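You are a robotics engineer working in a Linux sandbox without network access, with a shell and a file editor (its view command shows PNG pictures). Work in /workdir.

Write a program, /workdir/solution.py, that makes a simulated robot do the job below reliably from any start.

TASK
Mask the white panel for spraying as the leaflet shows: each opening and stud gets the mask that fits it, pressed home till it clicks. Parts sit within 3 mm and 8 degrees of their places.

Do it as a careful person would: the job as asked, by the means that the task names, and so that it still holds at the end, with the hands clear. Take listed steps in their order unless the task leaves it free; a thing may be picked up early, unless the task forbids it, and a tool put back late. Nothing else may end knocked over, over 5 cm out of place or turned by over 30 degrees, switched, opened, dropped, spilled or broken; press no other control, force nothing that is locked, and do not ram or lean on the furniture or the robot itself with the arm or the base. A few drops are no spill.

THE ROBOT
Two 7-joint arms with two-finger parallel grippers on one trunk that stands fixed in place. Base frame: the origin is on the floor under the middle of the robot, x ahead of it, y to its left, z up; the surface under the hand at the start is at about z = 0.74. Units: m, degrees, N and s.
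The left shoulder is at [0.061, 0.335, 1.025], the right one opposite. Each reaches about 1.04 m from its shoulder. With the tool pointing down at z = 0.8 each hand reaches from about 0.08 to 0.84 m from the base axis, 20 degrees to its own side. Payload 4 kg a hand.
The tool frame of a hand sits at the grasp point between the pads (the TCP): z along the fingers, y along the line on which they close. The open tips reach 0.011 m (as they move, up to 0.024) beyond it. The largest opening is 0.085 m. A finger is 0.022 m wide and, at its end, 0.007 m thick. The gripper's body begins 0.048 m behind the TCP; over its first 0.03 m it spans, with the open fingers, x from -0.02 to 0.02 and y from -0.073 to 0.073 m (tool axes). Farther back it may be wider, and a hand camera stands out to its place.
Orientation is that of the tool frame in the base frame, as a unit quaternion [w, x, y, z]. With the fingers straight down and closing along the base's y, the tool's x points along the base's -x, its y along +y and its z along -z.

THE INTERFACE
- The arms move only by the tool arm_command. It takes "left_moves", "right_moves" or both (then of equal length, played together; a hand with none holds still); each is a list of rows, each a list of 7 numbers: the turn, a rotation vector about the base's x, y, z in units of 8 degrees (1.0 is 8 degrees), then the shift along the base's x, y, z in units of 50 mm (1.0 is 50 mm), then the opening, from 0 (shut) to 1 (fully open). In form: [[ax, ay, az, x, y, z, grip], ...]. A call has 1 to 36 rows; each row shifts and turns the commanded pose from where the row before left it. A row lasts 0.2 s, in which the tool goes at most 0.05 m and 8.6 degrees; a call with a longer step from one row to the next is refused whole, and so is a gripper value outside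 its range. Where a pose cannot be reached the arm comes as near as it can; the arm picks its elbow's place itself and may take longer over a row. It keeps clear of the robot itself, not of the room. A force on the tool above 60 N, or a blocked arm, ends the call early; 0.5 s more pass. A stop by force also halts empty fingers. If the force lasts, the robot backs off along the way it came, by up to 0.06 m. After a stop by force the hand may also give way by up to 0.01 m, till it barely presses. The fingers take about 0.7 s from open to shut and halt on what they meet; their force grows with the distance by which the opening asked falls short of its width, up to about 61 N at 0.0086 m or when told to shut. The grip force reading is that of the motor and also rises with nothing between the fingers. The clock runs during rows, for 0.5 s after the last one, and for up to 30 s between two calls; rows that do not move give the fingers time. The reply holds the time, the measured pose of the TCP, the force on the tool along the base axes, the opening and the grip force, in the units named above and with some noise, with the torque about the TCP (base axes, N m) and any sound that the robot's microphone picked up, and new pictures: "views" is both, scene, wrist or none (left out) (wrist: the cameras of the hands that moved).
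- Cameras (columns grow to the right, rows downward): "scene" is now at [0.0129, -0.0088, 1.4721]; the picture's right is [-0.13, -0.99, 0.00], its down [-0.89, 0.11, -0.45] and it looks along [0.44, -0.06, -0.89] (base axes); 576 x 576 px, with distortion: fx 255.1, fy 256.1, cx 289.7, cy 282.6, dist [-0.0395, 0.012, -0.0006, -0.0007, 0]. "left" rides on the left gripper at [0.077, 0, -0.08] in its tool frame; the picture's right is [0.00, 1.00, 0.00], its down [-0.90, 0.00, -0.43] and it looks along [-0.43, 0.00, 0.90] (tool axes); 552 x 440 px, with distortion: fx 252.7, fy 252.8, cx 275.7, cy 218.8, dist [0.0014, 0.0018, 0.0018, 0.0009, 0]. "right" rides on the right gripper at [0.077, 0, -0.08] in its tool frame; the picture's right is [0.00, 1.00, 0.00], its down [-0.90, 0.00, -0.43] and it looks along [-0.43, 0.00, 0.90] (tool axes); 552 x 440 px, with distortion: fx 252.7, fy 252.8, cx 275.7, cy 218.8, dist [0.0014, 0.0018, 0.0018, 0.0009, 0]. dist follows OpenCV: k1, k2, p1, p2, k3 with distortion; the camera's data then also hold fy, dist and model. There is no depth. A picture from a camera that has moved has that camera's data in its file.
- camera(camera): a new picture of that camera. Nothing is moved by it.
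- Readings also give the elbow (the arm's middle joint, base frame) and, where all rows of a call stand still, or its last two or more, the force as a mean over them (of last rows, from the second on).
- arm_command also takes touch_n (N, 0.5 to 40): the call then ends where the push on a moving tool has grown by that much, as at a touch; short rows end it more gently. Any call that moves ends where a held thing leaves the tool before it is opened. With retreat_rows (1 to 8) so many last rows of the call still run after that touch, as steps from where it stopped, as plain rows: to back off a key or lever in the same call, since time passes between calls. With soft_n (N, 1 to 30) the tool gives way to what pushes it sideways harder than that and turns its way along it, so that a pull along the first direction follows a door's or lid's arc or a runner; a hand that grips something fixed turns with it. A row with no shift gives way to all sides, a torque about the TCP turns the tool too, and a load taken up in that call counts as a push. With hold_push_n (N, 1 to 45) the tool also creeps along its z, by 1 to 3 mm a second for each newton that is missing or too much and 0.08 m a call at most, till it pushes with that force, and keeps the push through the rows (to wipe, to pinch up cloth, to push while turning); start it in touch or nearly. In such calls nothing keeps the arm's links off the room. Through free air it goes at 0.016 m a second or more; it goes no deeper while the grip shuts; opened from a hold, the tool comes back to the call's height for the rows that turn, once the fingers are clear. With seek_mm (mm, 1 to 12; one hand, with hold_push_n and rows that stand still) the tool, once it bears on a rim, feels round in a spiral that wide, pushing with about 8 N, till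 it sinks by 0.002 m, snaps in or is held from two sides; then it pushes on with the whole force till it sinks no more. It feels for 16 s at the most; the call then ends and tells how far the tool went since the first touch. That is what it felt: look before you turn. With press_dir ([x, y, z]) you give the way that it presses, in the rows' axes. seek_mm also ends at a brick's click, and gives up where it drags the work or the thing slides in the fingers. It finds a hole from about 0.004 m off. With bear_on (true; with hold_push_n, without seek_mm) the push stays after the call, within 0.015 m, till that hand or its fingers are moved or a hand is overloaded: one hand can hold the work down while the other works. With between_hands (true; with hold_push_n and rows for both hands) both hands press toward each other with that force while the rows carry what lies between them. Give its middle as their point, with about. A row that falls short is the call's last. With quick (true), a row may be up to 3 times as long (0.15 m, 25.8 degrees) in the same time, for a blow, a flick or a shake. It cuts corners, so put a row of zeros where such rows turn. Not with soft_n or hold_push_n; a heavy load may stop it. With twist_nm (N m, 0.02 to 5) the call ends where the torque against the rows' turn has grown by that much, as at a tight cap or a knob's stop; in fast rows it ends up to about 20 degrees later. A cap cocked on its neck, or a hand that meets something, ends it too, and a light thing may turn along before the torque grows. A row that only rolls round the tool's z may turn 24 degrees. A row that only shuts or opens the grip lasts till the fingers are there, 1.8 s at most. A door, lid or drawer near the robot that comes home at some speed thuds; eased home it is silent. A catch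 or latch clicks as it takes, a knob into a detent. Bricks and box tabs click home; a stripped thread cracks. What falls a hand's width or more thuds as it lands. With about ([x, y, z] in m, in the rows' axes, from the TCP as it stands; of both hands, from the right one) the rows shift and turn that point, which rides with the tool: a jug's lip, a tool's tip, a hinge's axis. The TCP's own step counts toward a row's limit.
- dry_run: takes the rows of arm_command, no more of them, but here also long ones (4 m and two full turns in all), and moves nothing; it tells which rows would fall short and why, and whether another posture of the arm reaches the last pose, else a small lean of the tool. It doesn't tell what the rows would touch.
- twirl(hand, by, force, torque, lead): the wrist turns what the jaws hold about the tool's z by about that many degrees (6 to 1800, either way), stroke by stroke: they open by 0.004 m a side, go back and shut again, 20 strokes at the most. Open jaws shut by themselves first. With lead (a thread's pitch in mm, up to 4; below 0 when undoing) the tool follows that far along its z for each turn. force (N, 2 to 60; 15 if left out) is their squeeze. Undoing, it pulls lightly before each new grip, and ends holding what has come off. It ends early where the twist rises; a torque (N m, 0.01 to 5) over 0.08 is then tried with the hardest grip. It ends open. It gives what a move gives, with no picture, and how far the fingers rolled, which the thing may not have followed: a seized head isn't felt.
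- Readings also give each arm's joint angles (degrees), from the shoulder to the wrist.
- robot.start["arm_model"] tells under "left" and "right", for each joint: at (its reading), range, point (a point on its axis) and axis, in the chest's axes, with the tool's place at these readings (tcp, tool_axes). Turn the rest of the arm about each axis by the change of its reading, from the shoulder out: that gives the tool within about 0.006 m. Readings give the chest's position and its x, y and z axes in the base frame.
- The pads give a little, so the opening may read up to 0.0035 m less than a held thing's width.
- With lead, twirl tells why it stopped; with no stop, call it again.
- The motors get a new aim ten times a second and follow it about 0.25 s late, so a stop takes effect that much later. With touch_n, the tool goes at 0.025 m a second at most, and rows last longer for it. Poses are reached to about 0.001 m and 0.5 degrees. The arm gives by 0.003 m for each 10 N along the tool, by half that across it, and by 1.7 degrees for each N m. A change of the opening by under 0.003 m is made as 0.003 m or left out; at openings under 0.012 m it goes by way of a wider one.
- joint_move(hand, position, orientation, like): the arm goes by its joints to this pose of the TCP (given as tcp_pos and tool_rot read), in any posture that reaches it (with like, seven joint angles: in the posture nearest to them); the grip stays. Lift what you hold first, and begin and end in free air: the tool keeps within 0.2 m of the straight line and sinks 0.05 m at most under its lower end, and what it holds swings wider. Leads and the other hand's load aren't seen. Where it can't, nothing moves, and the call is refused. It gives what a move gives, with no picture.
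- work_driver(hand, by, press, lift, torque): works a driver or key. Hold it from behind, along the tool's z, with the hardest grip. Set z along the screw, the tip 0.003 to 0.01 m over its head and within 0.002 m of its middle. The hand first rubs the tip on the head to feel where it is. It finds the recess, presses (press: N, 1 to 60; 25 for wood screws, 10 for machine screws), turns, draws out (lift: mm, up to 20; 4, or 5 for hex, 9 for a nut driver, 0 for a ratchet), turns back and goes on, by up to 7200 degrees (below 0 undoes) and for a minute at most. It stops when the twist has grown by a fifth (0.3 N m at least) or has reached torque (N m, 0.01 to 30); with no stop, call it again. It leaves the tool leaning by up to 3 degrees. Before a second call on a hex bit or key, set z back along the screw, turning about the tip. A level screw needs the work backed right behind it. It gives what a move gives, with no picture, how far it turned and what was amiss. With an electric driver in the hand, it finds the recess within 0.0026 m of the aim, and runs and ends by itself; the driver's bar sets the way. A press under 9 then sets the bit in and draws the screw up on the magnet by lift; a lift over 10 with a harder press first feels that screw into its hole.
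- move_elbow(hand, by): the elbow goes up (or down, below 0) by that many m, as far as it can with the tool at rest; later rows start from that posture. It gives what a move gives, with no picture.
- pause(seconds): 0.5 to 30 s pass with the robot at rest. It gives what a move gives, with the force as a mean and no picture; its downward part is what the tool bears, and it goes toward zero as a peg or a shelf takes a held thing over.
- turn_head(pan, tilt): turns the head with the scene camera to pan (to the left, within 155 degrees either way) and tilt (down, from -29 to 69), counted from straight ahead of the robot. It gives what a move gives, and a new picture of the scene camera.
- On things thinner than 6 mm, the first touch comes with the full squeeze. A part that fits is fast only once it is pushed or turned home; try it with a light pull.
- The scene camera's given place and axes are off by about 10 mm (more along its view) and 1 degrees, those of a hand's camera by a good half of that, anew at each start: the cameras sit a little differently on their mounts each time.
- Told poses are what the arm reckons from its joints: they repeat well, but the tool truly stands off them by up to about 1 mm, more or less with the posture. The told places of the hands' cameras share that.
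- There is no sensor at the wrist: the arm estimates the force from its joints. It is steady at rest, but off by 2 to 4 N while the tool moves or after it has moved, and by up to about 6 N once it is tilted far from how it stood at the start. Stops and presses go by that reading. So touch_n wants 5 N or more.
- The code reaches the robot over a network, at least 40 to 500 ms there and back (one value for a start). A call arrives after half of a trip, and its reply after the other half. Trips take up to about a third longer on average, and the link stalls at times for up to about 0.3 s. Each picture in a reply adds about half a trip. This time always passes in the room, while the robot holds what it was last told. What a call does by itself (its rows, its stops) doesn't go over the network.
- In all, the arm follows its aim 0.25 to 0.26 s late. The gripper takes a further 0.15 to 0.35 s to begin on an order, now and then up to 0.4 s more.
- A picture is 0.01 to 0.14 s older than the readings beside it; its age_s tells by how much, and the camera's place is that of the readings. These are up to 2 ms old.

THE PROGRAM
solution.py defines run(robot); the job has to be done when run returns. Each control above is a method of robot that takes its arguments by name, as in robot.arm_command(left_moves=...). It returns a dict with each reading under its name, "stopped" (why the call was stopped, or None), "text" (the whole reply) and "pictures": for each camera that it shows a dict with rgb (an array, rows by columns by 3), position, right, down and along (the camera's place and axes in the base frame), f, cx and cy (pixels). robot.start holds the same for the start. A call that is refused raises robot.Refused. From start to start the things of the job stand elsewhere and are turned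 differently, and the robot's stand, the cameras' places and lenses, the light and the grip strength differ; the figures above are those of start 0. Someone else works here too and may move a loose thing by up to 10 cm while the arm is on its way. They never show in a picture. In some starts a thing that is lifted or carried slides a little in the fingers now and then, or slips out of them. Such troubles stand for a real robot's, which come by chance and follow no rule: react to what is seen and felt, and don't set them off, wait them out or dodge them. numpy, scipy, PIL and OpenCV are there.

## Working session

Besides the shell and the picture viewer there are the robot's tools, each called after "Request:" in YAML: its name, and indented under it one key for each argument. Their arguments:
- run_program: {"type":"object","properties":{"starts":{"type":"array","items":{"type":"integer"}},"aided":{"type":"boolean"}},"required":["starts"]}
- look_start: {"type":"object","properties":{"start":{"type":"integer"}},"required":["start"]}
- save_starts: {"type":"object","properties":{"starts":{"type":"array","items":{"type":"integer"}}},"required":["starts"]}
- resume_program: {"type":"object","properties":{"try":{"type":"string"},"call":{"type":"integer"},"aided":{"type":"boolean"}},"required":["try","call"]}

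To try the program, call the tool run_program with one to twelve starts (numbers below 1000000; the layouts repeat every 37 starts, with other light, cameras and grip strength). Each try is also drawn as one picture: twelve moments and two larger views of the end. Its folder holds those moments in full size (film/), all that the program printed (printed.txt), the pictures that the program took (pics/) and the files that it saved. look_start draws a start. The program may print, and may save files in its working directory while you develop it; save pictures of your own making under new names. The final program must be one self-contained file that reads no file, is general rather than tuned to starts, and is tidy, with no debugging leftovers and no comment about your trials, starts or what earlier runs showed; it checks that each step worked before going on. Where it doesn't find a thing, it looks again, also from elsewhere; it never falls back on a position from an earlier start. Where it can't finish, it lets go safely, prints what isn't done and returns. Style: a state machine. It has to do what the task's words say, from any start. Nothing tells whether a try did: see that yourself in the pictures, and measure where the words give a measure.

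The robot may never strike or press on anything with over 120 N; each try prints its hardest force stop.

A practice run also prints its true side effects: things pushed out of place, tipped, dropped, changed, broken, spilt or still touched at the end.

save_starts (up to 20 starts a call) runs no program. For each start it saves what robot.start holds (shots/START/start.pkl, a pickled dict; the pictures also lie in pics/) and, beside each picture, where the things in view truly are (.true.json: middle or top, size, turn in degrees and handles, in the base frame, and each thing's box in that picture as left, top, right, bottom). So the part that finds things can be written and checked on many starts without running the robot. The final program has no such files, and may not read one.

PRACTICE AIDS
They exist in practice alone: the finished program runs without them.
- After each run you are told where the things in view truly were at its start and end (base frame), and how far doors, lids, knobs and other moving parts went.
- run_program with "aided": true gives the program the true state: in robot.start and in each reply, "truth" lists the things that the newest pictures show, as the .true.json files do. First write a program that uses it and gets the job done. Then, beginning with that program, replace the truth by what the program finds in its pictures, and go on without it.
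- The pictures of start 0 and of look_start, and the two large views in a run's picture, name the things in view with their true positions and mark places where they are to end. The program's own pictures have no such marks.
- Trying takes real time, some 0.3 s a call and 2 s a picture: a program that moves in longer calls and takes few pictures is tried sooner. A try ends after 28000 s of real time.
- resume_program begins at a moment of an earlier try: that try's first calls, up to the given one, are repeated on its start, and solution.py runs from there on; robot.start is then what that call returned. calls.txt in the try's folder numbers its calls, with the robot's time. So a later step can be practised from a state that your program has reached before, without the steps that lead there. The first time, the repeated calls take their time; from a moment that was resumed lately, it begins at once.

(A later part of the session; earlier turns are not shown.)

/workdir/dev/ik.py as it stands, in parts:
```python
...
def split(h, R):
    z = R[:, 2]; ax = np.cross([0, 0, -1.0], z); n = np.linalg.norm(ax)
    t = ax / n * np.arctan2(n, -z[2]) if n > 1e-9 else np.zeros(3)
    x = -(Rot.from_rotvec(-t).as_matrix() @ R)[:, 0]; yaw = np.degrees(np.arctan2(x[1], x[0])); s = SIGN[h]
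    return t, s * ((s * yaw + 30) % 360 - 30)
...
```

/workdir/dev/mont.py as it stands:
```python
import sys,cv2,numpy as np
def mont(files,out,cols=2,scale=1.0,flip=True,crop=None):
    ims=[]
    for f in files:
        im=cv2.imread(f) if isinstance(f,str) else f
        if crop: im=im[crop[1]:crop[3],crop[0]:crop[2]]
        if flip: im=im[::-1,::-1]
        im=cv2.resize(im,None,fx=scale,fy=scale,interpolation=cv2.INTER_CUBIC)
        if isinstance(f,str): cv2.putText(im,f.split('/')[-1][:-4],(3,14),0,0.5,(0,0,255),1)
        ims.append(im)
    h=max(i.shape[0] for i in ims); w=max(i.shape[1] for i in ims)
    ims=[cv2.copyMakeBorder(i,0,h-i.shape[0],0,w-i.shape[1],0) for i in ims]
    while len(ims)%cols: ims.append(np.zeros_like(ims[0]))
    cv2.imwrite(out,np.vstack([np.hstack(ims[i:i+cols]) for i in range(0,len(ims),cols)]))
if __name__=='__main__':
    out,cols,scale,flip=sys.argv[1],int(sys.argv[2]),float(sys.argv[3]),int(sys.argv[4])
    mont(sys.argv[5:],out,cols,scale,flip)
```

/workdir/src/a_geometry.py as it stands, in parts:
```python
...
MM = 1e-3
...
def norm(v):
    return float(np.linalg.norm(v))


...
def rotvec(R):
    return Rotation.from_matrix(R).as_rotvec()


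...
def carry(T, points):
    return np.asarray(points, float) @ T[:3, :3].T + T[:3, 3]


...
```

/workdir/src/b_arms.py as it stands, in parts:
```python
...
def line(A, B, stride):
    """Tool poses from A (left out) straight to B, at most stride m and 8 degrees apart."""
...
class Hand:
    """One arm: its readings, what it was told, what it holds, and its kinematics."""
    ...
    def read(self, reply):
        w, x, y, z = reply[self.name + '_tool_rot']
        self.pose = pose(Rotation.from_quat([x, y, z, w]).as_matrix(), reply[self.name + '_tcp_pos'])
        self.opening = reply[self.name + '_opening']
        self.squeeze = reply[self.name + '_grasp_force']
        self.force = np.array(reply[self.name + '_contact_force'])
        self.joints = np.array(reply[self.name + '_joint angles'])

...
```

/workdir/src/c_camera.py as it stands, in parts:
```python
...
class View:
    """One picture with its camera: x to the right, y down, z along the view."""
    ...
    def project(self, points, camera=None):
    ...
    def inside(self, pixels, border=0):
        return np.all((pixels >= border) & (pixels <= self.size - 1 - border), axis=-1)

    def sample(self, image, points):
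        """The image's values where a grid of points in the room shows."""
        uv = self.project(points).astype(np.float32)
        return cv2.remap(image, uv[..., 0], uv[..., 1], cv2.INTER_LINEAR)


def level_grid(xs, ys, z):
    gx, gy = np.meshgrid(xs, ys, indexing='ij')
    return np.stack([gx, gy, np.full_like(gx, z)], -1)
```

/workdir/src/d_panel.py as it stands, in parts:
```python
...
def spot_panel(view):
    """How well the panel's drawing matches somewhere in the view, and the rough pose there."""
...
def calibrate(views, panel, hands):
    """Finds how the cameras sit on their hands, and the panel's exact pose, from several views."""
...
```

Request:
run_program:
  starts: [1,2,3,5,6,8,10,14,15,16]
  aided: true

```text
start 1: the program ran to its end; ended at 20 s after 7 calls; force stops 0; side effects: none; picture: runs/009_start1/film.png
truly, at the start (base frame, m): window mask middle [0.44, 0.268, 0.755], turned 116.0 degrees; slot mask middle [0.458, 0.144, 0.748], turned 4.0 degrees; slot mask middle [0.605, 0.326, 0.748], turned 130.0 degrees; large masking plug middle [0.704, -0.35, 0.757], turned -23.0 degrees; medium masking plug middle [0.534, -0.127, 0.749], turned -128.0 degrees; medium masking plug middle [0.496, -0.056, 0.749], turned -93.0 degrees; masking cap middle [0.492, -0.291, 0.746], turned -74.0 degrees; masking cap middle [0.529, 0.001, 0.746], turned -156.0 degrees; masking cap middle [0.47, -0.105, 0.746], turned -61.0 degrees; small masking plug middle [0.537, 0.099, 0.747], turned 71.0 degrees; small masking plug middle [0.539, 0.062, 0.747], turned 109.0 degrees; small masking plug middle [0.468, 0.06, 0.747], turned 179.0 degrees; small masking plug middle [0.505, 0.292, 0.747], turned 145.0 degrees; sample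 cover middle [0.535, 0.46, 0.755], turned 0.0 degrees; leaflet middle [0.82, 0.07, 0.873], turned -93.0 degrees; brown mailer right inner wall middle [0.415, 0.543, 0.741], turned to 0.0 degrees (shut 90.0, open 0.0)
truly, at the end (base frame, m): window mask middle [0.44, 0.268, 0.755], turned 116.0 degrees; slot mask middle [0.458, 0.144, 0.748], turned 4.0 degrees; slot mask middle [0.605, 0.326, 0.748], turned 130.0 degrees; large masking plug middle [0.704, -0.35, 0.757], turned -23.0 degrees; medium masking plug middle [0.534, -0.127, 0.749], turned -128.0 degrees; medium masking plug middle [0.496, -0.056, 0.749], turned -93.0 degrees; masking cap middle [0.492, -0.291, 0.746], turned -74.0 degrees; masking cap middle [0.529, 0.001, 0.746], turned -156.0 degrees; masking cap middle [0.47, -0.105, 0.746], turned -61.0 degrees; small masking plug middle [0.537, 0.099, 0.747], turned 71.0 degrees; small masking plug middle [0.539, 0.062, 0.747], turned 109.0 degrees; small masking plug middle [0.468, 0.06, 0.747], turned 179.0 degrees; small masking plug middle [0.505, 0.292, 0.747], turned 145.0 degrees; leaflet middle [0.82, 0.07, 0.873], turned -93.0 degrees; sample cover middle [0.535, 0.46, 0.755], turned 0.0 degrees; brown mailer right inner wall middle [0.415, 0.543, 0.741], turned to 0.0 degrees (shut 90.0, open 0.0)
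truly, parts that move: brown mailer right inner wall turns from 90 (shut) to 0 (open) degrees: 0 at the start, 0 to 0 on the way, 0 at the end
7 [0.6243545  0.00208292 0.78222356] cal 3.388547658920288

start 2: the program ran to its end; ended at 20 s after 7 calls; force stops 0; side effects: none; picture: runs/009_start2/film.png
truly, at the start (base frame, m): window mask middle [0.397, 0.103, 0.755], turned 58.0 degrees; slot mask middle [0.611, 0.196, 0.748], turned 74.0 degrees; slot mask middle [0.743, 0.172, 0.748], turned -60.0 degrees; large masking plug middle [0.419, -0.273, 0.757], turned -31.0 degrees; medium masking plug middle [0.479, -0.07, 0.749], turned 41.0 degrees; medium masking plug middle [0.404, -0.36, 0.749], turned -127.0 degrees; masking cap middle [0.423, -0.112, 0.746], turned -151.0 degrees; masking cap middle [0.629, -0.392, 0.746], turned -93.0 degrees; masking cap middle [0.562, -0.285, 0.76], turned -21.0 degrees; small masking plug middle [0.684, 0.214, 0.747], turned 6.0 degrees; small masking plug middle [0.45, -0.157, 0.747], turned -63.0 degrees; small masking plug middle [0.503, 0.197, 0.747], turned -42.0 degrees; small masking plug middle [0.483, 0.025, 0.747], turned 126.0 degrees; sample cover middle [0.485, 0.36, 0.755], turned 0.0 degrees; leaflet middle [0.789, -0.145, 0.873], turned -90.0 degrees
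truly, at the end (base frame, m): window mask middle [0.397, 0.103, 0.755], turned 58.0 degrees; slot mask middle [0.611, 0.196, 0.748], turned 74.0 degrees; slot mask middle [0.743, 0.172, 0.748], turned -60.0 degrees; large masking plug middle [0.419, -0.273, 0.757], turned -31.0 degrees; medium masking plug middle [0.479, -0.07, 0.749], turned 41.0 degrees; medium masking plug middle [0.404, -0.36, 0.749], turned -127.0 degrees; masking cap middle [0.423, -0.112, 0.746], turned -151.0 degrees; masking cap middle [0.629, -0.392, 0.746], turned -93.0 degrees; masking cap middle [0.562, -0.285, 0.76], turned -21.0 degrees; small masking plug middle [0.684, 0.214, 0.747], turned 6.0 degrees; small masking plug middle [0.45, -0.157, 0.747], turned -63.0 degrees; small masking plug middle [0.503, 0.197, 0.747], turned -42.0 degrees; small masking plug middle [0.483, 0.025, 0.747], turned 126.0 degrees; leaflet middle [0.789, -0.145, 0.873], turned -90.0 degrees; sample cover middle [0.485, 0.36, 0.755], turned 0.0 degrees; brown mailer right inner wall middle [0.365, 0.443, 0.741], turned to 0.0 degrees (shut 90.0, open 0.0)
truly, parts that move: brown mailer right inner wall turns from 90 (shut) to 0 (open) degrees: 0 at the start, 0 to 0 on the way, 0 at the end
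8 [ 0.57524689 -0.09967031  0.78289474] cal 2.2860443592071533

start 3: the program ran to its end; ended at 23 s after 7 calls; force stops 0; side effects: none; picture: runs/009_start3/film.png
truly, at the start (base frame, m): window mask middle [0.794, 0.329, 0.755], turned 118.0 degrees; slot mask middle [0.401, 0.363, 0.748], turned -68.0 degrees; slot mask middle [0.571, 0.389, 0.748], turned 29.0 degrees; large masking plug middle [0.621, -0.101, 0.757], turned -6.0 degrees; medium masking plug middle [0.572, -0.292, 0.749], turned -17.0 degrees; medium masking plug middle [0.394, -0.232, 0.749], turned -162.0 degrees; masking cap middle [0.514, -0.28, 0.746], turned -3.0 degrees; masking cap middle [0.634, -0.253, 0.746], turned -178.0 degrees; masking cap middle [0.43, 0.089, 0.746], turned -47.0 degrees; small masking plug middle [0.405, 0.214, 0.747], turned -39.0 degrees; small masking plug middle [0.414, -0.07, 0.747], turned -5.0 degrees; small masking plug middle [0.474, -0.037, 0.747], turned 104.0 degrees; small masking plug middle [0.481, 0.349, 0.747], turned 29.0 degrees; sample cover middle [0.485, 0.51, 0.755], turned 0.0 degrees; leaflet middle [0.781, 0.058, 0.873], turned -91.0 degrees; retaining ring middle [0.49, -0.36, 0.748], turned 90.0 degrees
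truly, at the end (base frame, m): window mask middle [0.794, 0.329, 0.755], turned 118.0 degrees; slot mask middle [0.401, 0.363, 0.748], turned -68.0 degrees; slot mask middle [0.571, 0.389, 0.748], turned 29.0 degrees; large masking plug middle [0.621, -0.101, 0.757], turned -6.0 degrees; medium masking plug middle [0.572, -0.292, 0.749], turned -17.0 degrees; medium masking plug middle [0.394, -0.232, 0.749], turned -162.0 degrees; masking cap middle [0.514, -0.28, 0.746], turned -3.0 degrees; masking cap middle [0.634, -0.253, 0.746], turned -178.0 degrees; masking cap middle [0.43, 0.089, 0.746], turned -47.0 degrees; small masking plug middle [0.405, 0.214, 0.747], turned -39.0 degrees; small masking plug middle [0.414, -0.07, 0.747], turned -5.0 degrees; small masking plug middle [0.474, -0.037, 0.747], turned 104.0 degrees; small masking plug middle [0.481, 0.349, 0.747], turned 29.0 degrees; leaflet middle [0.781, 0.058, 0.873], turned -91.0 degrees; sample cover middle [0.485, 0.51, 0.755], turned 0.0 degrees; brown mailer right inner wall middle [0.365, 0.593, 0.741], turned to 0.0 degrees (shut 90.0, open 0.0)
truly, parts that move: brown mailer right inner wall turns from 90 (shut) to 0 (open) degrees: 0 at the start, 0 to 0 on the way, 0 at the end
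8 [0.57494477 0.05048089 0.78332032] cal 2.1176528930664062

start 5: the program ran to its end; ended at 19 s after 7 calls; force stops 0; side effects: none; picture: runs/009_start5/film.png
truly, at the start (base frame, m): window mask middle [0.486, 0.332, 0.755], turned 39.0 degrees; slot mask middle [0.403, 0.103, 0.748], turned 110.0 degrees; slot mask middle [0.713, 0.323, 0.748], turned 171.0 degrees; large masking plug middle [0.434, -0.267, 0.757], turned -130.0 degrees; medium masking plug middle [0.481, 0.052, 0.749], turned -57.0 degrees; medium masking plug middle [0.427, -0.102, 0.749], turned 30.0 degrees; masking cap middle [0.612, -0.148, 0.746], turned -81.0 degrees; masking cap middle [0.455, -0.021, 0.746], turned 180.0 degrees; masking cap middle [0.537, -0.158, 0.746], turned 0.0 degrees; small masking plug middle [0.479, 0.111, 0.747], turned 121.0 degrees; small masking plug middle [0.483, -0.031, 0.747], turned 137.0 degrees; small masking plug middle [0.387, 0.197, 0.747], turned -133.0 degrees; small masking plug middle [0.666, 0.207, 0.747], turned 52.0 degrees; sample cover middle [0.485, 0.46, 0.755], turned 0.0 degrees; retaining ring middle [0.49, -0.41, 0.748], turned 90.0 degrees; leaflet middle [0.784, 0.0, 0.873], turned -90.0 degrees
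truly, at the end (base frame, m): window mask middle [0.486, 0.332, 0.755], turned 39.0 degrees; slot mask middle [0.403, 0.103, 0.748], turned 110.0 degrees; slot mask middle [0.713, 0.323, 0.748], turned 171.0 degrees; large masking plug middle [0.434, -0.267, 0.757], turned -130.0 degrees; medium masking plug middle [0.481, 0.052, 0.749], turned -57.0 degrees; medium masking plug middle [0.427, -0.102, 0.749], turned 30.0 degrees; masking cap middle [0.612, -0.148, 0.746], turned -81.0 degrees; masking cap middle [0.455, -0.021, 0.746], turned 180.0 degrees; masking cap middle [0.537, -0.158, 0.746], turned 0.0 degrees; small masking plug middle [0.479, 0.111, 0.747], turned 121.0 degrees; small masking plug middle [0.483, -0.031, 0.747], turned 137.0 degrees; small masking plug middle [0.387, 0.197, 0.747], turned -133.0 degrees; small masking plug middle [0.666, 0.207, 0.747], turned 52.0 degrees; leaflet middle [0.784, 0.0, 0.873], turned -90.0 degrees; sample cover middle [0.485, 0.46, 0.755], turned 0.0 degrees; brown mailer right inner wall middle [0.365, 0.543, 0.741], turned to 0.0 degrees (shut 90.0, open 0.0)
truly, parts that move: brown mailer right inner wall turns from 90 (shut) to 0 (open) degrees: 0 at the start, 0 to 0 on the way, 0 at the end
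8 [0.57482622 0.00097804 0.7836413 ] cal 1.620584487915039

start 6: the program ran to its end; ended at 19 s after 7 calls; force stops 0; side effects: none; picture: runs/009_start6/film.png
truly, at the start (base frame, m): window mask middle [0.728, 0.293, 0.755], turned 89.0 degrees; slot mask middle [0.421, 0.31, 0.748], turned 23.0 degrees; slot mask middle [0.458, -0.071, 0.748], turned 75.0 degrees; large masking plug middle [0.653, -0.156, 0.758], turned -113.0 degrees; medium masking plug middle [0.66, -0.069, 0.749], turned 53.0 degrees; medium masking plug middle [0.528, -0.299, 0.749], turned 11.0 degrees; masking cap middle [0.406, -0.229, 0.746], turned 0.0 degrees; masking cap middle [0.656, -0.292, 0.746], turned -129.0 degrees; masking cap middle [0.447, -0.017, 0.746], turned 171.0 degrees; small masking plug middle [0.443, 0.021, 0.747], turned -65.0 degrees; small masking plug middle [0.492, 0.29, 0.747], turned 163.0 degrees; small masking plug middle [0.394, 0.013, 0.747], turned 47.0 degrees; small masking plug middle [0.379, 0.171, 0.747], turned -76.0 degrees; retaining ring middle [0.49, -0.41, 0.748], turned 90.0 degrees; leaflet middle [0.784, 0.0, 0.873], turned -90.0 degrees
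truly, at the end (base frame, m): window mask middle [0.728, 0.293, 0.755], turned 89.0 degrees; slot mask middle [0.421, 0.31, 0.748], turned 23.0 degrees; slot mask middle [0.458, -0.071, 0.748], turned 75.0 degrees; large masking plug middle [0.653, -0.156, 0.758], turned -113.0 degrees; medium masking plug middle [0.66, -0.069, 0.749], turned 53.0 degrees; medium masking plug middle [0.528, -0.299, 0.749], turned 11.0 degrees; masking cap middle [0.406, -0.229, 0.746], turned 0.0 degrees; masking cap middle [0.656, -0.292, 0.746], turned -129.0 degrees; masking cap middle [0.447, -0.017, 0.746], turned 171.0 degrees; small masking plug middle [0.443, 0.021, 0.747], turned -65.0 degrees; small masking plug middle [0.492, 0.29, 0.747], turned 163.0 degrees; small masking plug middle [0.394, 0.013, 0.747], turned 47.0 degrees; small masking plug middle [0.379, 0.171, 0.747], turned -76.0 degrees; leaflet middle [0.784, 0.0, 0.873], turned -90.0 degrees; sample cover middle [0.485, 0.46, 0.755], turned 0.0 degrees; brown mailer right inner wall middle [0.365, 0.543, 0.741], turned to 0.0 degrees (shut 90.0, open 0.0)
truly, parts that move: brown mailer right inner wall turns from 90 (shut) to 0 (open) degrees: 0 at the start, 0 to 0 on the way, 0 at the end
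7 [0.5754149  0.00170781 0.78208472] cal 1.617673635482788

start 8: the program ran to its end; ended at 19 s after 7 calls; force stops 0; side effects: none; picture: runs/009_start8/film.png
truly, at the start (base frame, m): window mask middle [0.771, 0.307, 0.755], turned -112.0 degrees; slot mask middle [0.486, 0.066, 0.748], turned -157.0 degrees; slot mask middle [0.644, 0.303, 0.748], turned 63.0 degrees; large masking plug middle [0.657, -0.294, 0.758], turned -9.0 degrees; medium masking plug middle [0.451, -0.035, 0.749], turned -31.0 degrees; medium masking plug middle [0.487, -0.303, 0.749], turned 157.0 degrees; masking cap middle [0.505, -0.086, 0.746], turned 4.0 degrees; masking cap middle [0.509, -0.016, 0.746], turned 175.0 degrees; masking cap middle [0.515, -0.197, 0.76], turned -169.0 degrees; small masking plug middle [0.44, 0.173, 0.747], turned -171.0 degrees; small masking plug middle [0.67, 0.204, 0.753], turned 72.0 degrees; small masking plug middle [0.656, 0.14, 0.747], turned 76.0 degrees; small masking plug middle [0.599, 0.158, 0.747], turned -12.0 degrees; retaining ring middle [0.54, -0.41, 0.748], turned 90.0 degrees; leaflet middle [0.821, -0.017, 0.873], turned -90.0 degrees; clogged nozzle middle [0.65, -0.437, 0.762], turned 90.0 degrees
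truly, at the end (base frame, m): window mask middle [0.771, 0.307, 0.755], turned -112.0 degrees; slot mask middle [0.486, 0.066, 0.748], turned -157.0 degrees; slot mask middle [0.644, 0.303, 0.748], turned 63.0 degrees; large masking plug middle [0.657, -0.294, 0.758], turned -9.0 degrees; medium masking plug middle [0.451, -0.035, 0.749], turned -31.0 degrees; medium masking plug middle [0.487, -0.303, 0.749], turned 157.0 degrees; masking cap middle [0.505, -0.086, 0.746], turned 4.0 degrees; masking cap middle [0.509, -0.016, 0.746], turned 175.0 degrees; masking cap middle [0.515, -0.197, 0.76], turned -169.0 degrees; small masking plug middle [0.44, 0.173, 0.747], turned -171.0 degrees; small masking plug middle [0.67, 0.204, 0.753], turned 72.0 degrees; small masking plug middle [0.656, 0.14, 0.747], turned 76.0 degrees; small masking plug middle [0.599, 0.158, 0.747], turned -12.0 degrees; leaflet middle [0.821, -0.017, 0.873], turned -90.0 degrees; sample cover middle [0.535, 0.46, 0.755], turned 0.0 degrees; brown mailer right inner wall middle [0.415, 0.543, 0.741], turned to 0.0 degrees (shut 90.0, open 0.0)
truly, parts that move: brown mailer right inner wall turns from 90 (shut) to 0 (open) degrees: 0 at the start, 0 to 0 on the way, 0 at the end
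7 [ 6.24781873e-01 -4.66834242e-04  7.81607534e-01] cal 1.6278412342071533

start 10: the program ran to its end; ended at 22 s after 7 calls; force stops 0; side effects: none; picture: runs/009_start10/film.png
truly, at the start (base frame, m): window mask middle [0.594, 0.22, 0.755], turned -91.0 degrees; slot mask middle [0.418, 0.106, 0.748], turned 16.0 degrees; slot mask middle [0.478, -0.092, 0.748], turned 127.0 degrees; large masking plug middle [0.398, -0.249, 0.757], turned 82.0 degrees; medium masking plug middle [0.422, 0.005, 0.749], turned 160.0 degrees; medium masking plug middle [0.409, -0.431, 0.749], turned -140.0 degrees; masking cap middle [0.675, -0.302, 0.749], turned 38.0 degrees; masking cap middle [0.428, -0.327, 0.746], turned 16.0 degrees; masking cap middle [0.502, -0.279, 0.76], turned 28.0 degrees; small masking plug middle [0.477, -0.002, 0.747], turned -2.0 degrees; small masking plug middle [0.453, -0.195, 0.747], turned -37.0 degrees; small masking plug middle [0.417, -0.127, 0.747], turned -66.0 degrees; small masking plug middle [0.483, -0.052, 0.747], turned 59.0 degrees; retaining ring middle [0.49, -0.51, 0.748], turned 90.0 degrees; clogged nozzle middle [0.6, -0.537, 0.762], turned 90.0 degrees; sample cover middle [0.485, 0.36, 0.755], turned 0.0 degrees
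truly, at the end (base frame, m): window mask middle [0.594, 0.22, 0.755], turned -91.0 degrees; slot mask middle [0.418, 0.106, 0.748], turned 16.0 degrees; slot mask middle [0.478, -0.092, 0.748], turned 127.0 degrees; large masking plug middle [0.398, -0.249, 0.757], turned 82.0 degrees; medium masking plug middle [0.422, 0.005, 0.749], turned 160.0 degrees; medium masking plug middle [0.409, -0.431, 0.749], turned -140.0 degrees; masking cap middle [0.675, -0.302, 0.749], turned 38.0 degrees; masking cap middle [0.428, -0.327, 0.746], turned 16.0 degrees; masking cap middle [0.502, -0.279, 0.76], turned 28.0 degrees; small masking plug middle [0.477, -0.002, 0.747], turned -2.0 degrees; small masking plug middle [0.453, -0.195, 0.747], turned -37.0 degrees; small masking plug middle [0.417, -0.127, 0.747], turned -66.0 degrees; small masking plug middle [0.483, -0.052, 0.747], turned 59.0 degrees; leaflet middle [0.784, -0.1, 0.873], turned -90.0 degrees; sample cover middle [0.485, 0.36, 0.755], turned 0.0 degrees; brown mailer right inner wall middle [0.365, 0.443, 0.741], turned to 0.0 degrees (shut 90.0, open 0.0)
truly, parts that move: brown mailer right inner wall turns from 90 (shut) to 0 (open) degrees: 0 at the start, 0 to 0 on the way, 0 at the end
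6 [ 0.57375712 -0.09981592  0.78230395] cal 1.7922189235687256

start 14: the program ran to its end; ended at 25 s after 7 calls; force stops 0; side effects: none; picture: runs/009_start14/film.png
truly, at the start (base frame, m): window mask middle [0.67, 0.125, 0.762], turned -90.0 degrees; slot mask middle [0.495, -0.002, 0.748], turned 116.0 degrees; slot mask middle [0.443, -0.007, 0.748], turned -94.0 degrees; large masking plug middle [0.724, -0.43, 0.757], turned -179.0 degrees; medium masking plug middle [0.706, -0.262, 0.749], turned 178.0 degrees; medium masking plug middle [0.45, -0.219, 0.749], turned -134.0 degrees; masking cap middle [0.62, -0.299, 0.755], turned -3.0 degrees; masking cap middle [0.502, -0.152, 0.746], turned 15.0 degrees; masking cap middle [0.474, -0.265, 0.746], turned -74.0 degrees; small masking plug middle [0.453, 0.153, 0.747], turned -37.0 degrees; small masking plug middle [0.528, -0.131, 0.747], turned -150.0 degrees; small masking plug middle [0.464, 0.231, 0.747], turned -64.0 degrees; small masking plug middle [0.514, -0.208, 0.747], turned 2.0 degrees; retaining ring middle [0.54, -0.51, 0.748], turned 90.0 degrees; clogged nozzle middle [0.65, -0.537, 0.762], turned 90.0 degrees; air cap middle [0.54, -0.59, 0.758], turned -90.0 degrees
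truly, at the end (base frame, m): window mask middle [0.67, 0.125, 0.762], turned -90.0 degrees; slot mask middle [0.495, -0.002, 0.748], turned 116.0 degrees; slot mask middle [0.443, -0.007, 0.748], turned -94.0 degrees; large masking plug middle [0.724, -0.43, 0.757], turned -179.0 degrees; medium masking plug middle [0.706, -0.262, 0.749], turned 178.0 degrees; medium masking plug middle [0.45, -0.219, 0.749], turned -134.0 degrees; masking cap middle [0.62, -0.299, 0.755], turned -3.0 degrees; masking cap middle [0.502, -0.152, 0.746], turned 15.0 degrees; masking cap middle [0.474, -0.265, 0.746], turned -74.0 degrees; small masking plug middle [0.453, 0.153, 0.747], turned -37.0 degrees; small masking plug middle [0.528, -0.131, 0.747], turned -150.0 degrees; small masking plug middle [0.464, 0.231, 0.747], turned -64.0 degrees; small masking plug middle [0.514, -0.208, 0.747], turned 2.0 degrees; leaflet middle [0.834, -0.1, 0.873], turned -90.0 degrees; sample cover middle [0.535, 0.36, 0.755], turned 0.0 degrees; brown mailer right inner wall middle [0.415, 0.443, 0.741], turned to 0.0 degrees (shut 90.0, open 0.0)
truly, parts that move: brown mailer right inner wall turns from 90 (shut) to 0 (open) degrees: 0 at the start, 0 to 0 on the way, 0 at the end
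8 [ 0.62452805 -0.10025146  0.78307583] cal 2.5190508365631104

start 15: the program ran to its end; ended at 21 s after 7 calls; force stops 0; side effects: none; picture: runs/009_start15/film.png
truly, at the start (base frame, m): window mask middle [0.818, 0.174, 0.755], turned 68.0 degrees; slot mask middle [0.536, 0.016, 0.748], turned 98.0 degrees; slot mask middle [0.619, 0.197, 0.751], turned -165.0 degrees; large masking plug middle [0.724, -0.427, 0.757], turned -35.0 degrees; medium masking plug middle [0.614, -0.254, 0.749], turned -4.0 degrees; masking cap middle [0.552, -0.169, 0.746], turned -88.0 degrees; masking cap middle [0.485, -0.294, 0.746], turned -70.0 degrees; masking cap middle [0.489, -0.24, 0.746], turned -175.0 degrees; small masking plug middle [0.505, 0.118, 0.747], turned -88.0 degrees; small masking plug middle [0.587, -0.099, 0.747], turned 97.0 degrees; small masking plug middle [0.485, -0.11, 0.747], turned 62.0 degrees; small masking plug middle [0.515, 0.23, 0.747], turned -91.0 degrees; retaining ring middle [0.59, -0.51, 0.748], turned 90.0 degrees; sample cover middle [0.585, 0.36, 0.755], turned 0.0 degrees; brown mailer right inner wall middle [0.465, 0.444, 0.741], turned to 0.0 degrees (shut 90.0, open 0.0)
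truly, at the end (base frame, m): window mask middle [0.818, 0.174, 0.755], turned 68.0 degrees; slot mask middle [0.536, 0.016, 0.748], turned 98.0 degrees; slot mask middle [0.619, 0.197, 0.751], turned -165.0 degrees; large masking plug middle [0.724, -0.427, 0.757], turned -35.0 degrees; medium masking plug middle [0.77, -0.042, 0.749], turned -25.0 degrees; medium masking plug middle [0.614, -0.254, 0.749], turned -4.0 degrees; masking cap middle [0.552, -0.169, 0.746], turned -88.0 degrees; masking cap middle [0.485, -0.294, 0.746], turned -70.0 degrees; masking cap middle [0.489, -0.24, 0.746], turned -175.0 degrees; small masking plug middle [0.505, 0.118, 0.747], turned -88.0 degrees; small masking plug middle [0.587, -0.099, 0.747], turned 97.0 degrees; small masking plug middle [0.485, -0.11, 0.747], turned 62.0 degrees; small masking plug middle [0.515, 0.23, 0.747], turned -91.0 degrees; leaflet middle [0.884, -0.1, 0.873], turned -90.0 degrees; brown mailer right inner wall middle [0.465, 0.444, 0.741], turned to 0.0 degrees (shut 90.0, open 0.0); sample cover middle [0.585, 0.36, 0.755], turned 0.0 degrees
truly, parts that move: brown mailer right inner wall turns from 90 (shut) to 0 (open) degrees: 0 at the start, 0 to 0 on the way, 0 at the end
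8 [ 0.67575119 -0.09969846  0.77995039] cal 2.7263641357421875

start 16: the program ran to its end; ended at 19 s after 7 calls; force stops 0; side effects: none; picture: runs/009_start16/film.png
truly, at the start (base frame, m): window mask middle [0.556, 0.14, 0.755], turned 0.0 degrees; slot mask middle [0.555, 0.049, 0.748], turned -83.0 degrees; slot mask middle [0.644, 0.144, 0.748], turned 117.0 degrees; large masking plug middle [0.63, -0.117, 0.757], turned -125.0 degrees; medium masking plug middle [0.572, -0.328, 0.749], turned 171.0 degrees; medium masking plug middle [0.566, -0.123, 0.749], turned -19.0 degrees; masking cap middle [0.582, -0.025, 0.746], turned 134.0 degrees; masking cap middle [0.551, -0.176, 0.746], turned -119.0 degrees; masking cap middle [0.73, -0.2, 0.76], turned 10.0 degrees; small masking plug middle [0.614, 0.084, 0.747], turned 41.0 degrees; small masking plug middle [0.687, 0.159, 0.747], turned -14.0 degrees; small masking plug middle [0.845, 0.306, 0.747], turned 155.0 degrees; small masking plug middle [0.54, -0.01, 0.747], turned -127.0 degrees; retaining ring middle [0.64, -0.41, 0.748], turned 90.0 degrees; sample cover middle [0.635, 0.46, 0.755], turned 0.0 degrees; air cap middle [0.64, -0.49, 0.758], turned -90.0 degrees
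truly, at the end (base frame, m): window mask middle [0.556, 0.14, 0.755], turned 0.0 degrees; slot mask middle [0.555, 0.049, 0.748], turned -83.0 degrees; slot mask middle [0.644, 0.144, 0.748], turned 117.0 degrees; large masking plug middle [0.63, -0.117, 0.757], turned -125.0 degrees; medium masking plug middle [0.572, -0.328, 0.749], turned 171.0 degrees; medium masking plug middle [0.566, -0.123, 0.749], turned -19.0 degrees; masking cap middle [0.582, -0.025, 0.746], turned 134.0 degrees; masking cap middle [0.551, -0.176, 0.746], turned -119.0 degrees; small masking plug middle [0.614, 0.084, 0.747], turned 41.0 degrees; small masking plug middle [0.687, 0.159, 0.747], turned -14.0 degrees; small masking plug middle [0.845, 0.306, 0.747], turned 155.0 degrees; small masking plug middle [0.54, -0.01, 0.747], turned -127.0 degrees; leaflet middle [0.918, 0.019, 0.873], turned -91.0 degrees; brown mailer right inner wall middle [0.515, 0.543, 0.741], turned to 0.0 degrees (shut 90.0, open 0.0); sample cover middle [0.635, 0.46, 0.755], turned 0.0 degrees; brown mailer right wall top middle [0.515, 0.575, 0.741], turned to 0.0 degrees (shut 90.0, open 0.0)
truly, parts that move: brown mailer right inner wall turns from 90 (shut) to 0 (open) degrees: 0 at the start, 0 to 0 on the way, 0 at the end; brown mailer right wall top turns from 90 (shut) to 0 (open) degrees: 0 at the start, 0 to 0 on the way, 0 at the end
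6 [ 0.72524219 -0.00149162  0.78182574] cal 2.8380064964294434
```

```bash
cd /workdir; cat > dev/lib.py <<'E'
"""offline helpers: executes the src files into this namespace and loads surveys"""
import sys, os, pickle, glob, time, json
sys.path.insert(0, '/workdir/dev')
for f in sorted(glob.glob('/workdir/src/*.py')):
    exec(compile(open(f).read(), f, 'exec'))
from mont import mont
np.set_printoptions(precision=4, suppress=True, linewidth=170)
START = pickle.load(open('/workdir/shots/0/start.pkl', 'rb'))
def mkview(d, hand):
    T = d['told']
    v = View(dict(rgb=d['rgb'], right=T[:3, 0], down=T[:3, 1], along=T[:3, 2], position=T[:3, 3], f=d['focal'][0], fy=d['focal'][1], cx=d['centre'][0], cy=d['centre'][1], dist=d['dist']), hand)
    v.tool, v.opening = d['tool'], d['opening']
    return v
SURV = {int(p.split('start')[1].split('/')[0]): p for p in sorted(glob.glob('/workdir/runs/00[89]_start*/survey.pkl'))}
def load(s, fresh=False):
    d = pickle.load(open(SURV[s], 'rb'))
    hands = {n: Hand(n, START) for n in ('left', 'right')}
    views = [mkview(v, hands[v['hand']]) for v in d['views']]
    c = f'/tmp/cal{s}.pkl'
    if os.path.exists(c) and not fresh:
        panel, hands['left'].mount_error, hands['right'].mount_error = pickle.load(open(c, 'rb'))
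    else:
        score, panel = max((spot_panel(v) for v in views[:2]), key=lambda s: s[0])
        panel, used = calibrate(views, panel, list(hands.values()))
        pickle.dump((panel, hands['left'].mount_error, hands['right'].mount_error), open(c, 'wb'))
    truth = {}
    src = d['truth'] or [json.load(open(f)) for f in glob.glob(f'/workdir/shots/{s}/pics/*.true.json')]
    return views, panel, hands, src
E
python3 - <<'E'
import sys; sys.path.insert(0,'dev')
from lib import *
v,p,h,t=load(8)
print(type(t[0]), len(t)); print(json.dumps(t[1])[:1500])
v,p,h,t=load(4)
print(json.dumps(t[0])[:600])
E
```

```text
<class 'list'> 8
[{"name": "window mask", "centre": [0.771, 0.307, 0.755], "size": [0.063, 0.035, 0.03], "yaw": -112.0, "tilt": 0, "foot_top_z": [0.74, 0.77]}, {"name": "slot mask", "centre": [0.486, 0.066, 0.748], "size": [0.031, 0.016, 0.03], "yaw": -157.0, "tilt": 96, "foot_top_z": [0.738, 0.757]}, {"name": "slot mask", "centre": [0.644, 0.303, 0.748], "size": [0.031, 0.016, 0.03], "yaw": 63.0, "tilt": 96, "foot_top_z": [0.738, 0.757]}, {"name": "large masking plug", "centre": [0.657, -0.294, 0.758], "size": [0.031, 0.031, 0.033], "yaw": -9.0, "tilt": 13, "foot_top_z": [0.738, 0.779]}, {"name": "medium masking plug", "centre": [0.451, -0.035, 0.749], "size": [0.021, 0.021, 0.033], "yaw": -31.0, "tilt": 101, "foot_top_z": [0.736, 0.763]}, {"name": "medium masking plug", "centre": [0.487, -0.303, 0.749], "size": [0.021, 0.021, 0.033], "yaw": 157.0, "tilt": 101, "foot_top_z": [0.736, 0.763]}, {"name": "masking cap", "centre": [0.505, -0.086, 0.746], "size": [0.013, 0.013, 0.024], "yaw": 4.0, "tilt": 90, "foot_top_z": [0.74, 0.753]}, {"name": "masking cap", "centre": [0.509, -0.016, 0.746], "size": [0.013, 0.013, 0.024], "yaw": 175.0, "tilt": 90, "foot_top_z":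 [0.74, 0.753]}, {"name": "masking cap", "centre": [0.515, -0.197, 0.76], "size": [0.013, 0.013, 0.024], "yaw": -169.0, "tilt": 90, "foot_top_z": [0.752, 0.768]}, {"name": "small masking plug", "centre": [0.44, 0.173, 0.747], "size": [0.014, 0.014, 0.033], "yaw": -171.0, "tilt": 92, "foot_top_z": [0.739, 0.755]}, {"name": "small masking p
{"time_s": 0.0, "things": [{"name": "window mask", "centre": [0.555, 0.178, 0.755], "size": [0.063, 0.035, 0.03], "yaw": -90.0, "tilt": 0, "foot_top_z": [0.74, 0.77], "box": [196, 285, 218, 297]}, {"name": "slot mask", "centre": [0.631, -0.026, 0.748], "size": [0.031, 0.016, 0.03], "yaw": -125.0, "tilt": 96, "foot_top_z": [0.738, 0.757], "box": [267, 260, 278, 270]}, {"name": "slot mask", "centre": [0.732, 0.264, 0.748], "size": [0.031, 0.016, 0.03], "yaw": -24.0, "tilt": 96, "foot_top_z": [0.738, 0.757], "box": [177, 245, 187, 255]}, {"name": "large masking plug", "centre": [0.735, -0.373, 0.
```

```bash
cd /workdir; cat >> dev/lib.py <<'E'
def things(src):
    out = []
    for t in src:
        if t is None: continue
        for o in (t['things'] if isinstance(t, dict) else t):
            if 'centre' in o and not any(q['name'] == o['name'] and norm(np.subtract(q['centre'], o['centre'])) < 0.004 for q in out): out.append(o)
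    return out
E
cat > dev/o3.py <<'E'
import sys; sys.path.insert(0,'dev')
from lib import *
ims=[]
for s in map(int,sys.argv[1:]):
    views,panel,h,t=load(s)
    xs,ys=np.arange(0.32,-0.26,-0.001),np.arange(0.50,-0.56,-0.001)
    g=carry(panel,level_grid(xs,ys,-0.028))
    acc=[]
    for v in views[:10]:
        im=v.sample(v.rgb,g).astype(np.float32)
        uv=v.project(g); ok=v.inside(uv,2)&~(uv[...,1]<185)
        d=g-v.eye; w=(-d[...,2]/np.linalg.norm(d,axis=-1))**12*ok
        acc.append((im,w))
    W=np.array([a[1] for a in acc]); I=np.array([a[0] for a in acc])
    k=W.argmax(0)
    im=np.take_along_axis(I,k[None,...,None],0)[0].astype(np.uint8)[...,::-1].copy()
    im[W.max(0)==0]=0
    for x in range(-200,301,100): cv2.line(im,(0,320-x),(12,320-x),(0,0,255))
    for y in range(-500,501,100): cv2.line(im,(500-y,0),(500-y,12),(0,0,255))
    cv2.putText(im,f'{s} yaw {np.degrees(rotvec(panel[:3,:3])[2]):.1f}',(20,30),0,0.8,(0,255,255),2)
    ims.append(im)
mont(ims,'/tmp/m.png',2,0.85,flip=False)
E
python3 dev/o3.py 0 1 2 3 5 6
```

```text
(no output)
```

View /tmp/m.png

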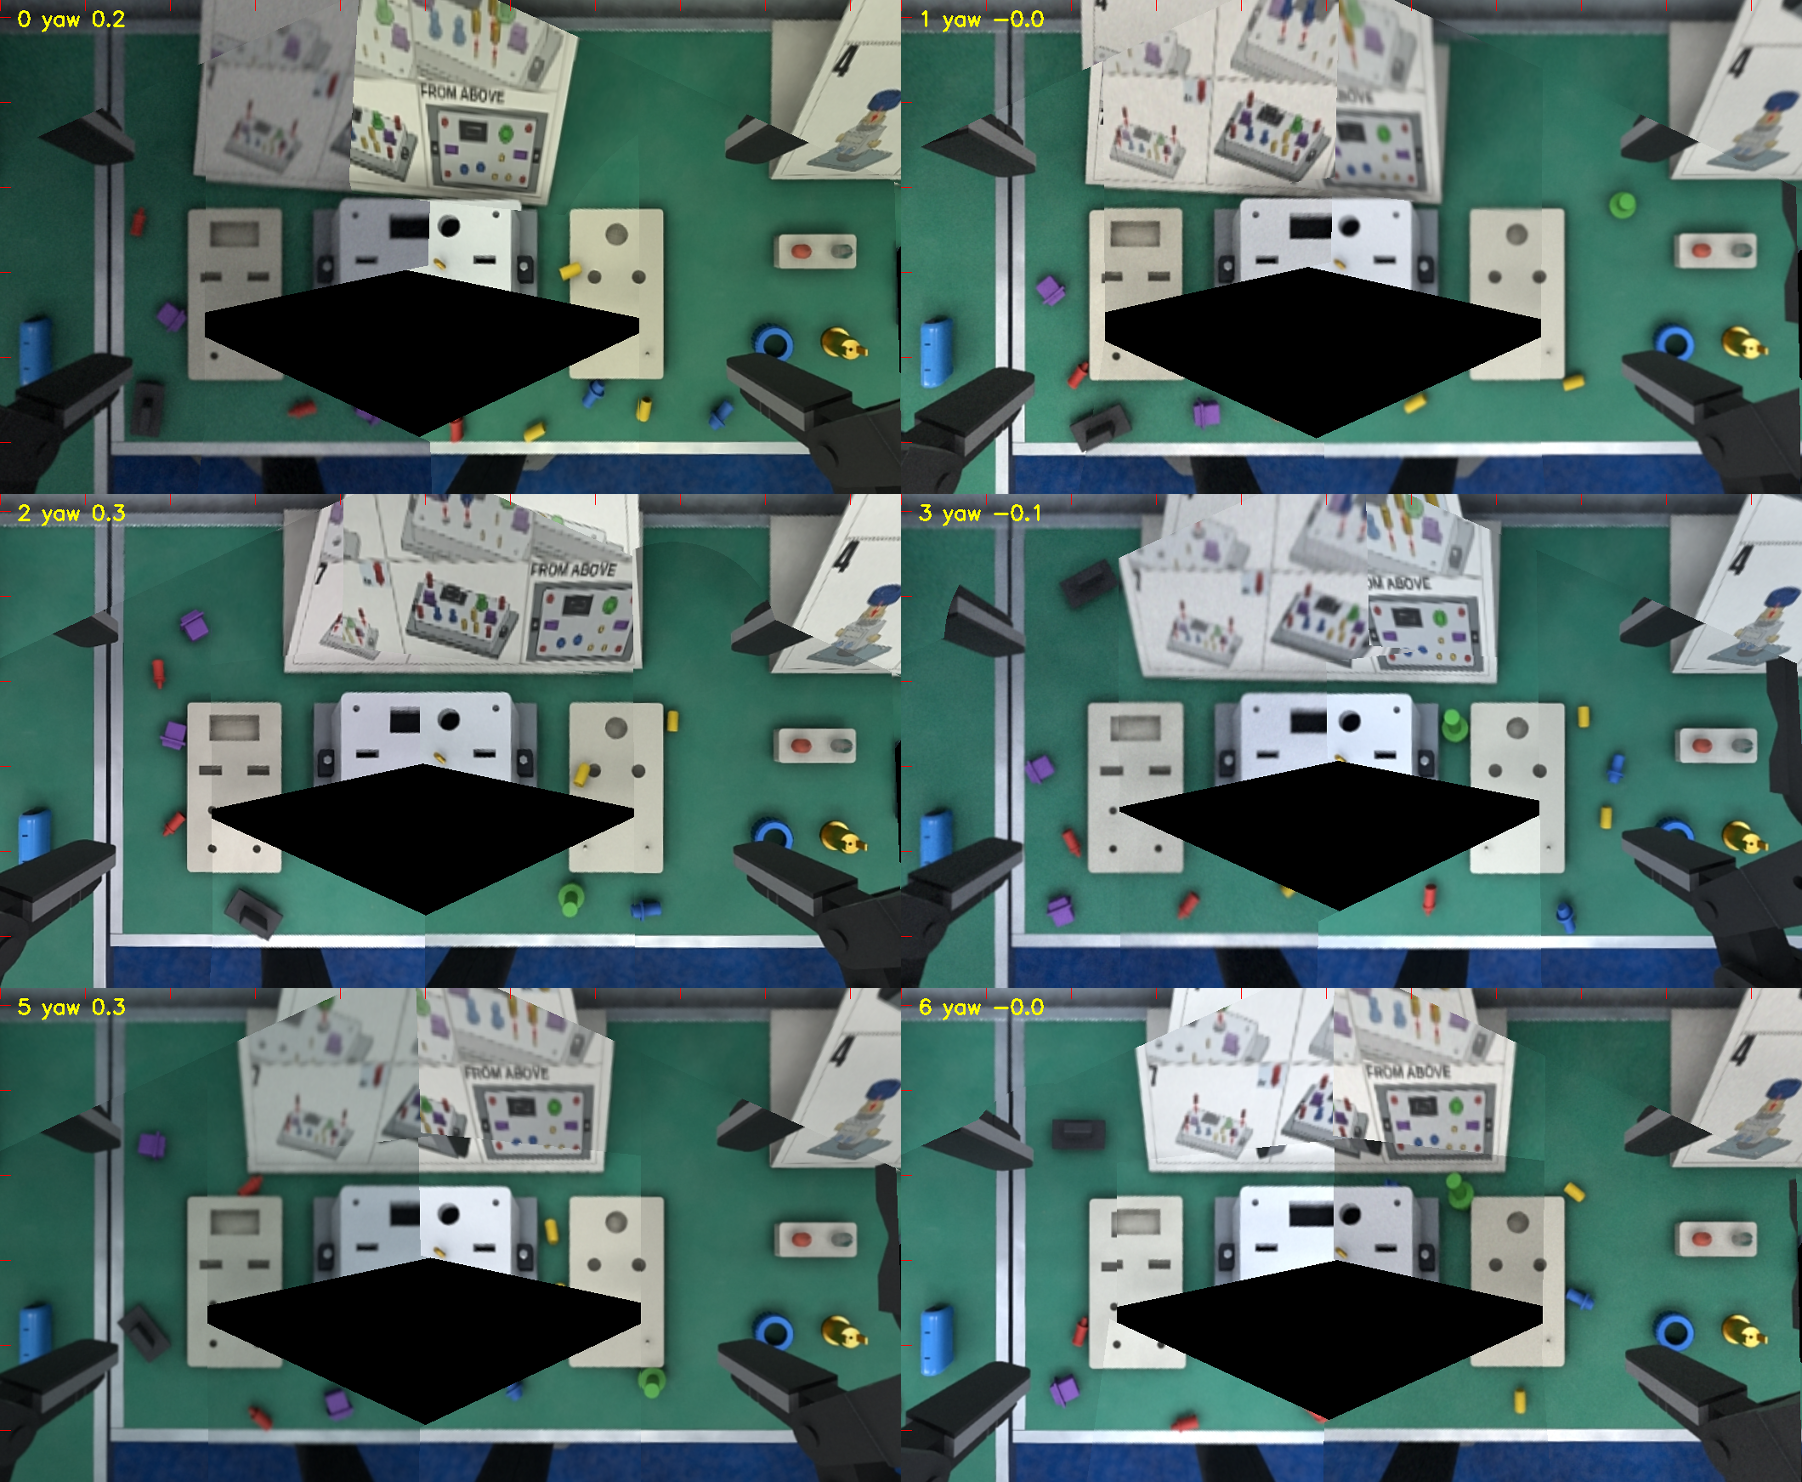

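```bash
cd /workdir; cat > dev/col.py <<'E'
import sys; sys.path.insert(0,'dev')
from lib import *
from collections import defaultdict
S=defaultdict(list)
spots={'panel':[(0,50,0),(0,-10,0),(-45,75,0),(20,-80,0),(20,70,0)],'rack':[(-60,225,-28),(20,-200,-28),(-60,-200,-28),(-100,225,-28)],'table':[(-100,150,-42),(150,-330,-42),(-190,-100,-42),(-190,100,-42),(50,330,-42)],'plate':[(-50,122,-30),(50,-122,-30),(-50,-122,-30),(50,122,-30)]}
for s in SURV:
    views,panel,h,t=load(s); th=things(t)
    for name,hand in h.items():
        vs=[v for v in views if v.hand is hand]
        def px(v,p):
            uv=v.project(p)
            if not v.inside(uv,3) or uv[1]>255: return None
            return cv2.blur(v.rgb.astype(np.float32),(3,3))[int(round(uv[1])),int(round(uv[0]))]
        W=[[c for c in (px(v,carry(panel,np.array(p)*MM)) for p in spots['panel']) if c is not None] for v in vs]
        w=np.median(np.vstack([x for x in W if x]),0)
        lv=[int(np.median(x)) if x else 0 for x in W]
        tb=[[c for c in (px(v,carry(panel,np.array(p)*MM)) for p in spots['table']) if c is not None] for v in vs]
        print(s,name,'white',w.round(),'lv',lv,'tableG',[int(np.median(x,0)[1]) if x else 0 for x in tb], 'table',(np.median(np.vstack([x for x in tb if x]),0)/w).round(2))
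        for v in vs[:5]:
            for k in ('rack','table','plate'):
                for p in spots[k]:
                    c=px(v,carry(panel,np.array(p)*MM))
                    if c is not None: S[k].append(c/w)
            for o in th:
                c=px(v,o['centre'])
                if c is not None and o['name']!='leaflet': S[o['name']].append(c/w)
for k,a in S.items():
    a=np.array(a); ch=a/a.max(1,keepdims=True)
    print(k,len(a),'med',np.median(a,0).round(2),'chroma',np.percentile(ch,15,0).round(2),np.percentile(ch,85,0).round(2),'V',np.percentile(a.max(1),[10,90]).round(2))
E
python3 dev/col.py
```

```text
0 left white [136. 139. 146.] lv [141, 138, 0, 148, 147, 122] tableG [63, 77, 57, 72, 76, 0] table [0.25 0.52 0.42]
0 right white [213. 219. 209.] lv [210, 213, 0, 208, 213, 211] tableG [104, 123, 106, 109, 121, 0] table [0.27 0.53 0.43]
4 left white [198. 202. 210.] lv [234, 207, 0, 0, 198, 189] tableG [125, 112, 112, 116, 106, 0] table [0.29 0.56 0.46]
4 right white [203. 220. 236.] lv [226, 204, 0, 227, 222, 207] tableG [122, 124, 102, 118, 116, 0] table [0.28 0.54 0.44]
1 left white [215. 219. 223.] lv [216, 201, 0, 0, 227, 233] tableG [111, 119, 111, 125, 124, 0] table [0.28 0.55 0.44]
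1 right white [212. 218. 227.] lv [219, 215, 0, 232, 239, 216] tableG [109, 120, 110, 121, 135, 0] table [0.28 0.55 0.45]
10 left white [208. 222. 233.] lv [232, 215, 0, 0, 226, 206] tableG [115, 131, 108, 135, 122, 0] table [0.29 0.56 0.46]
10 right white [220. 232. 244.] lv [211, 226, 0, 253, 234, 239] tableG [96, 133, 110, 144, 129, 0] table [0.28 0.55 0.45]
14 left white [212. 221. 234.] lv [214, 215, 0, 228, 223, 224] tableG [108, 93, 116, 81, 121, 0] table [0.28 0.53 0.45]
14 right white [225. 219. 224.] lv [222, 219, 0, 247, 227, 217] tableG [114, 121, 100, 119, 109, 0] table [0.27 0.54 0.45]
15 left white [188. 193. 207.] lv [207, 183, 0, 190, 198, 189] tableG [105, 107, 100, 105, 112, 0] table [0.28 0.56 0.46]
15 right white [191. 200. 214.] lv [196, 190, 0, 201, 232, 204] tableG [97, 108, 106, 104, 129, 0] table [0.26 0.53 0.43]
16 left white [192. 196. 204.] lv [231, 182, 0, 206, 200, 174] tableG [119, 93, 107, 92, 110, 67] table [0.29 0.57 0.47]
16 right white [193. 210. 227.] lv [245, 201, 0, 206, 212, 207] tableG [130, 106, 108, 109, 121, 0] table [0.28 0.57 0.46]
2 left white [200. 202. 217.] lv [200, 192, 0, 220, 243, 219] tableG [104, 111, 121, 106, 128, 0] table [0.31 0.59 0.48]
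2 right white [195. 203. 212.] lv [191, 197, 0, 216, 220, 214] tableG [97, 111, 113, 121, 123, 0] table [0.28 0.56 0.45]
3 left white [204. 215. 234.] lv [209, 218, 0, 222, 221, 196] tableG [110, 124, 116, 123, 117, 0] table [0.28 0.53 0.44]
3 right white [220. 234. 253.] lv [228, 233, 0, 237, 254, 222] tableG [116, 135, 113, 117, 147, 0] table [0.28 0.55 0.45]
5 left white [158. 173. 183.] lv [173, 167, 0, 187, 173, 167] tableG [91, 86, 101, 88, 88, 90] table [0.27 0.52 0.43]
5 right white [205. 212. 220.] lv [207, 225, 0, 213, 210, 209] tableG [101, 129, 102, 106, 110, 0] table [0.27 0.52 0.43]
6 left white [235. 247. 255.] lv [243, 249, 0, 253, 251, 227] tableG [127, 150, 139, 130, 140, 0] table [0.29 0.56 0.49]
6 right white [209. 213. 224.] lv [227, 181, 0, 225, 220, 202] tableG [120, 97, 103, 119, 126, 0] table [0.24 0.55 0.45]
8 left white [207. 211. 219.] lv [222, 197, 0, 0, 218, 212] tableG [114, 117, 116, 108, 119, 109] table [0.27 0.55 0.44]
8 right white [219. 226. 236.] lv [227, 227, 0, 227, 212, 223] tableG [114, 129, 97, 116, 116, 0] table [0.27 0.52 0.43]
rack 233 med [0.94 0.9  0.81] chroma [1.   0.96 0.86] [1.   0.97 0.87] V [0.86 1.02]
table 277 med [0.28 0.54 0.45] chroma [0.46 1.   0.81] [0.53 1.   0.83] V [0.48 0.62]
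plate 323 med [0.68 0.7  0.72] chroma [0.92 0.97 1.  ] [1. 1. 1.] V [0.53 1.05]
window mask 51 med [0.21 0.21 0.22] chroma [0.9  0.95 1.  ] [0.99 1.   1.  ] V [0.14 0.33]
slot mask 121 med [0.58 0.38 0.73] chroma [0.76 0.49 1.  ] [0.79 0.53 1.  ] V [0.62 0.82]
small masking plug 251 med [0.82 0.28 0.25] chroma [1.   0.32 0.28] [1.   0.37 0.33] V [0.57 0.97]
sample cover 21 med [0.23 0.54 0.84] chroma [0.27 0.63 1.  ] [0.29 0.66 1.  ] V [0.79 0.96]
large masking plug 57 med [0.24 0.52 0.2 ] chroma [0.43 1.   0.37] [0.54 1.   0.46] V [0.34 0.85]
masking cap 177 med [0.97 0.82 0.23] chroma [1.   0.83 0.22] [1.   0.85 0.27] V [0.76 1.1 ]
medium masking plug 117 med [0.22 0.39 0.68] chroma [0.27 0.56 1.  ] [0.36 0.61 1.  ] V [0.5  0.86]
retaining ring 36 med [0.08 0.16 0.14] chroma [0.4  1.   0.79] [0.5  1.   0.92] V [0.13 0.19]
air cap 7 med [0.47 0.39 0.12] chroma [1.   0.81 0.18] [1.   0.87 0.28] V [0.37 0.51]
clogged nozzle 20 med [0.79 0.41 0.33] chroma [1.  0.5 0.4] [1.   0.51 0.42] V [0.71 0.91]
new nozzle 20 med [0.47 0.5  0.46] chroma [0.93 1.   0.9 ] [0.99 1.   0.95] V [0.44 0.56]
brown mailer right inner wall 2 med [0.81 0.68 0.51] chroma [1.   0.84 0.62] [1.   0.84 0.63] V [0.79 0.84]
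```

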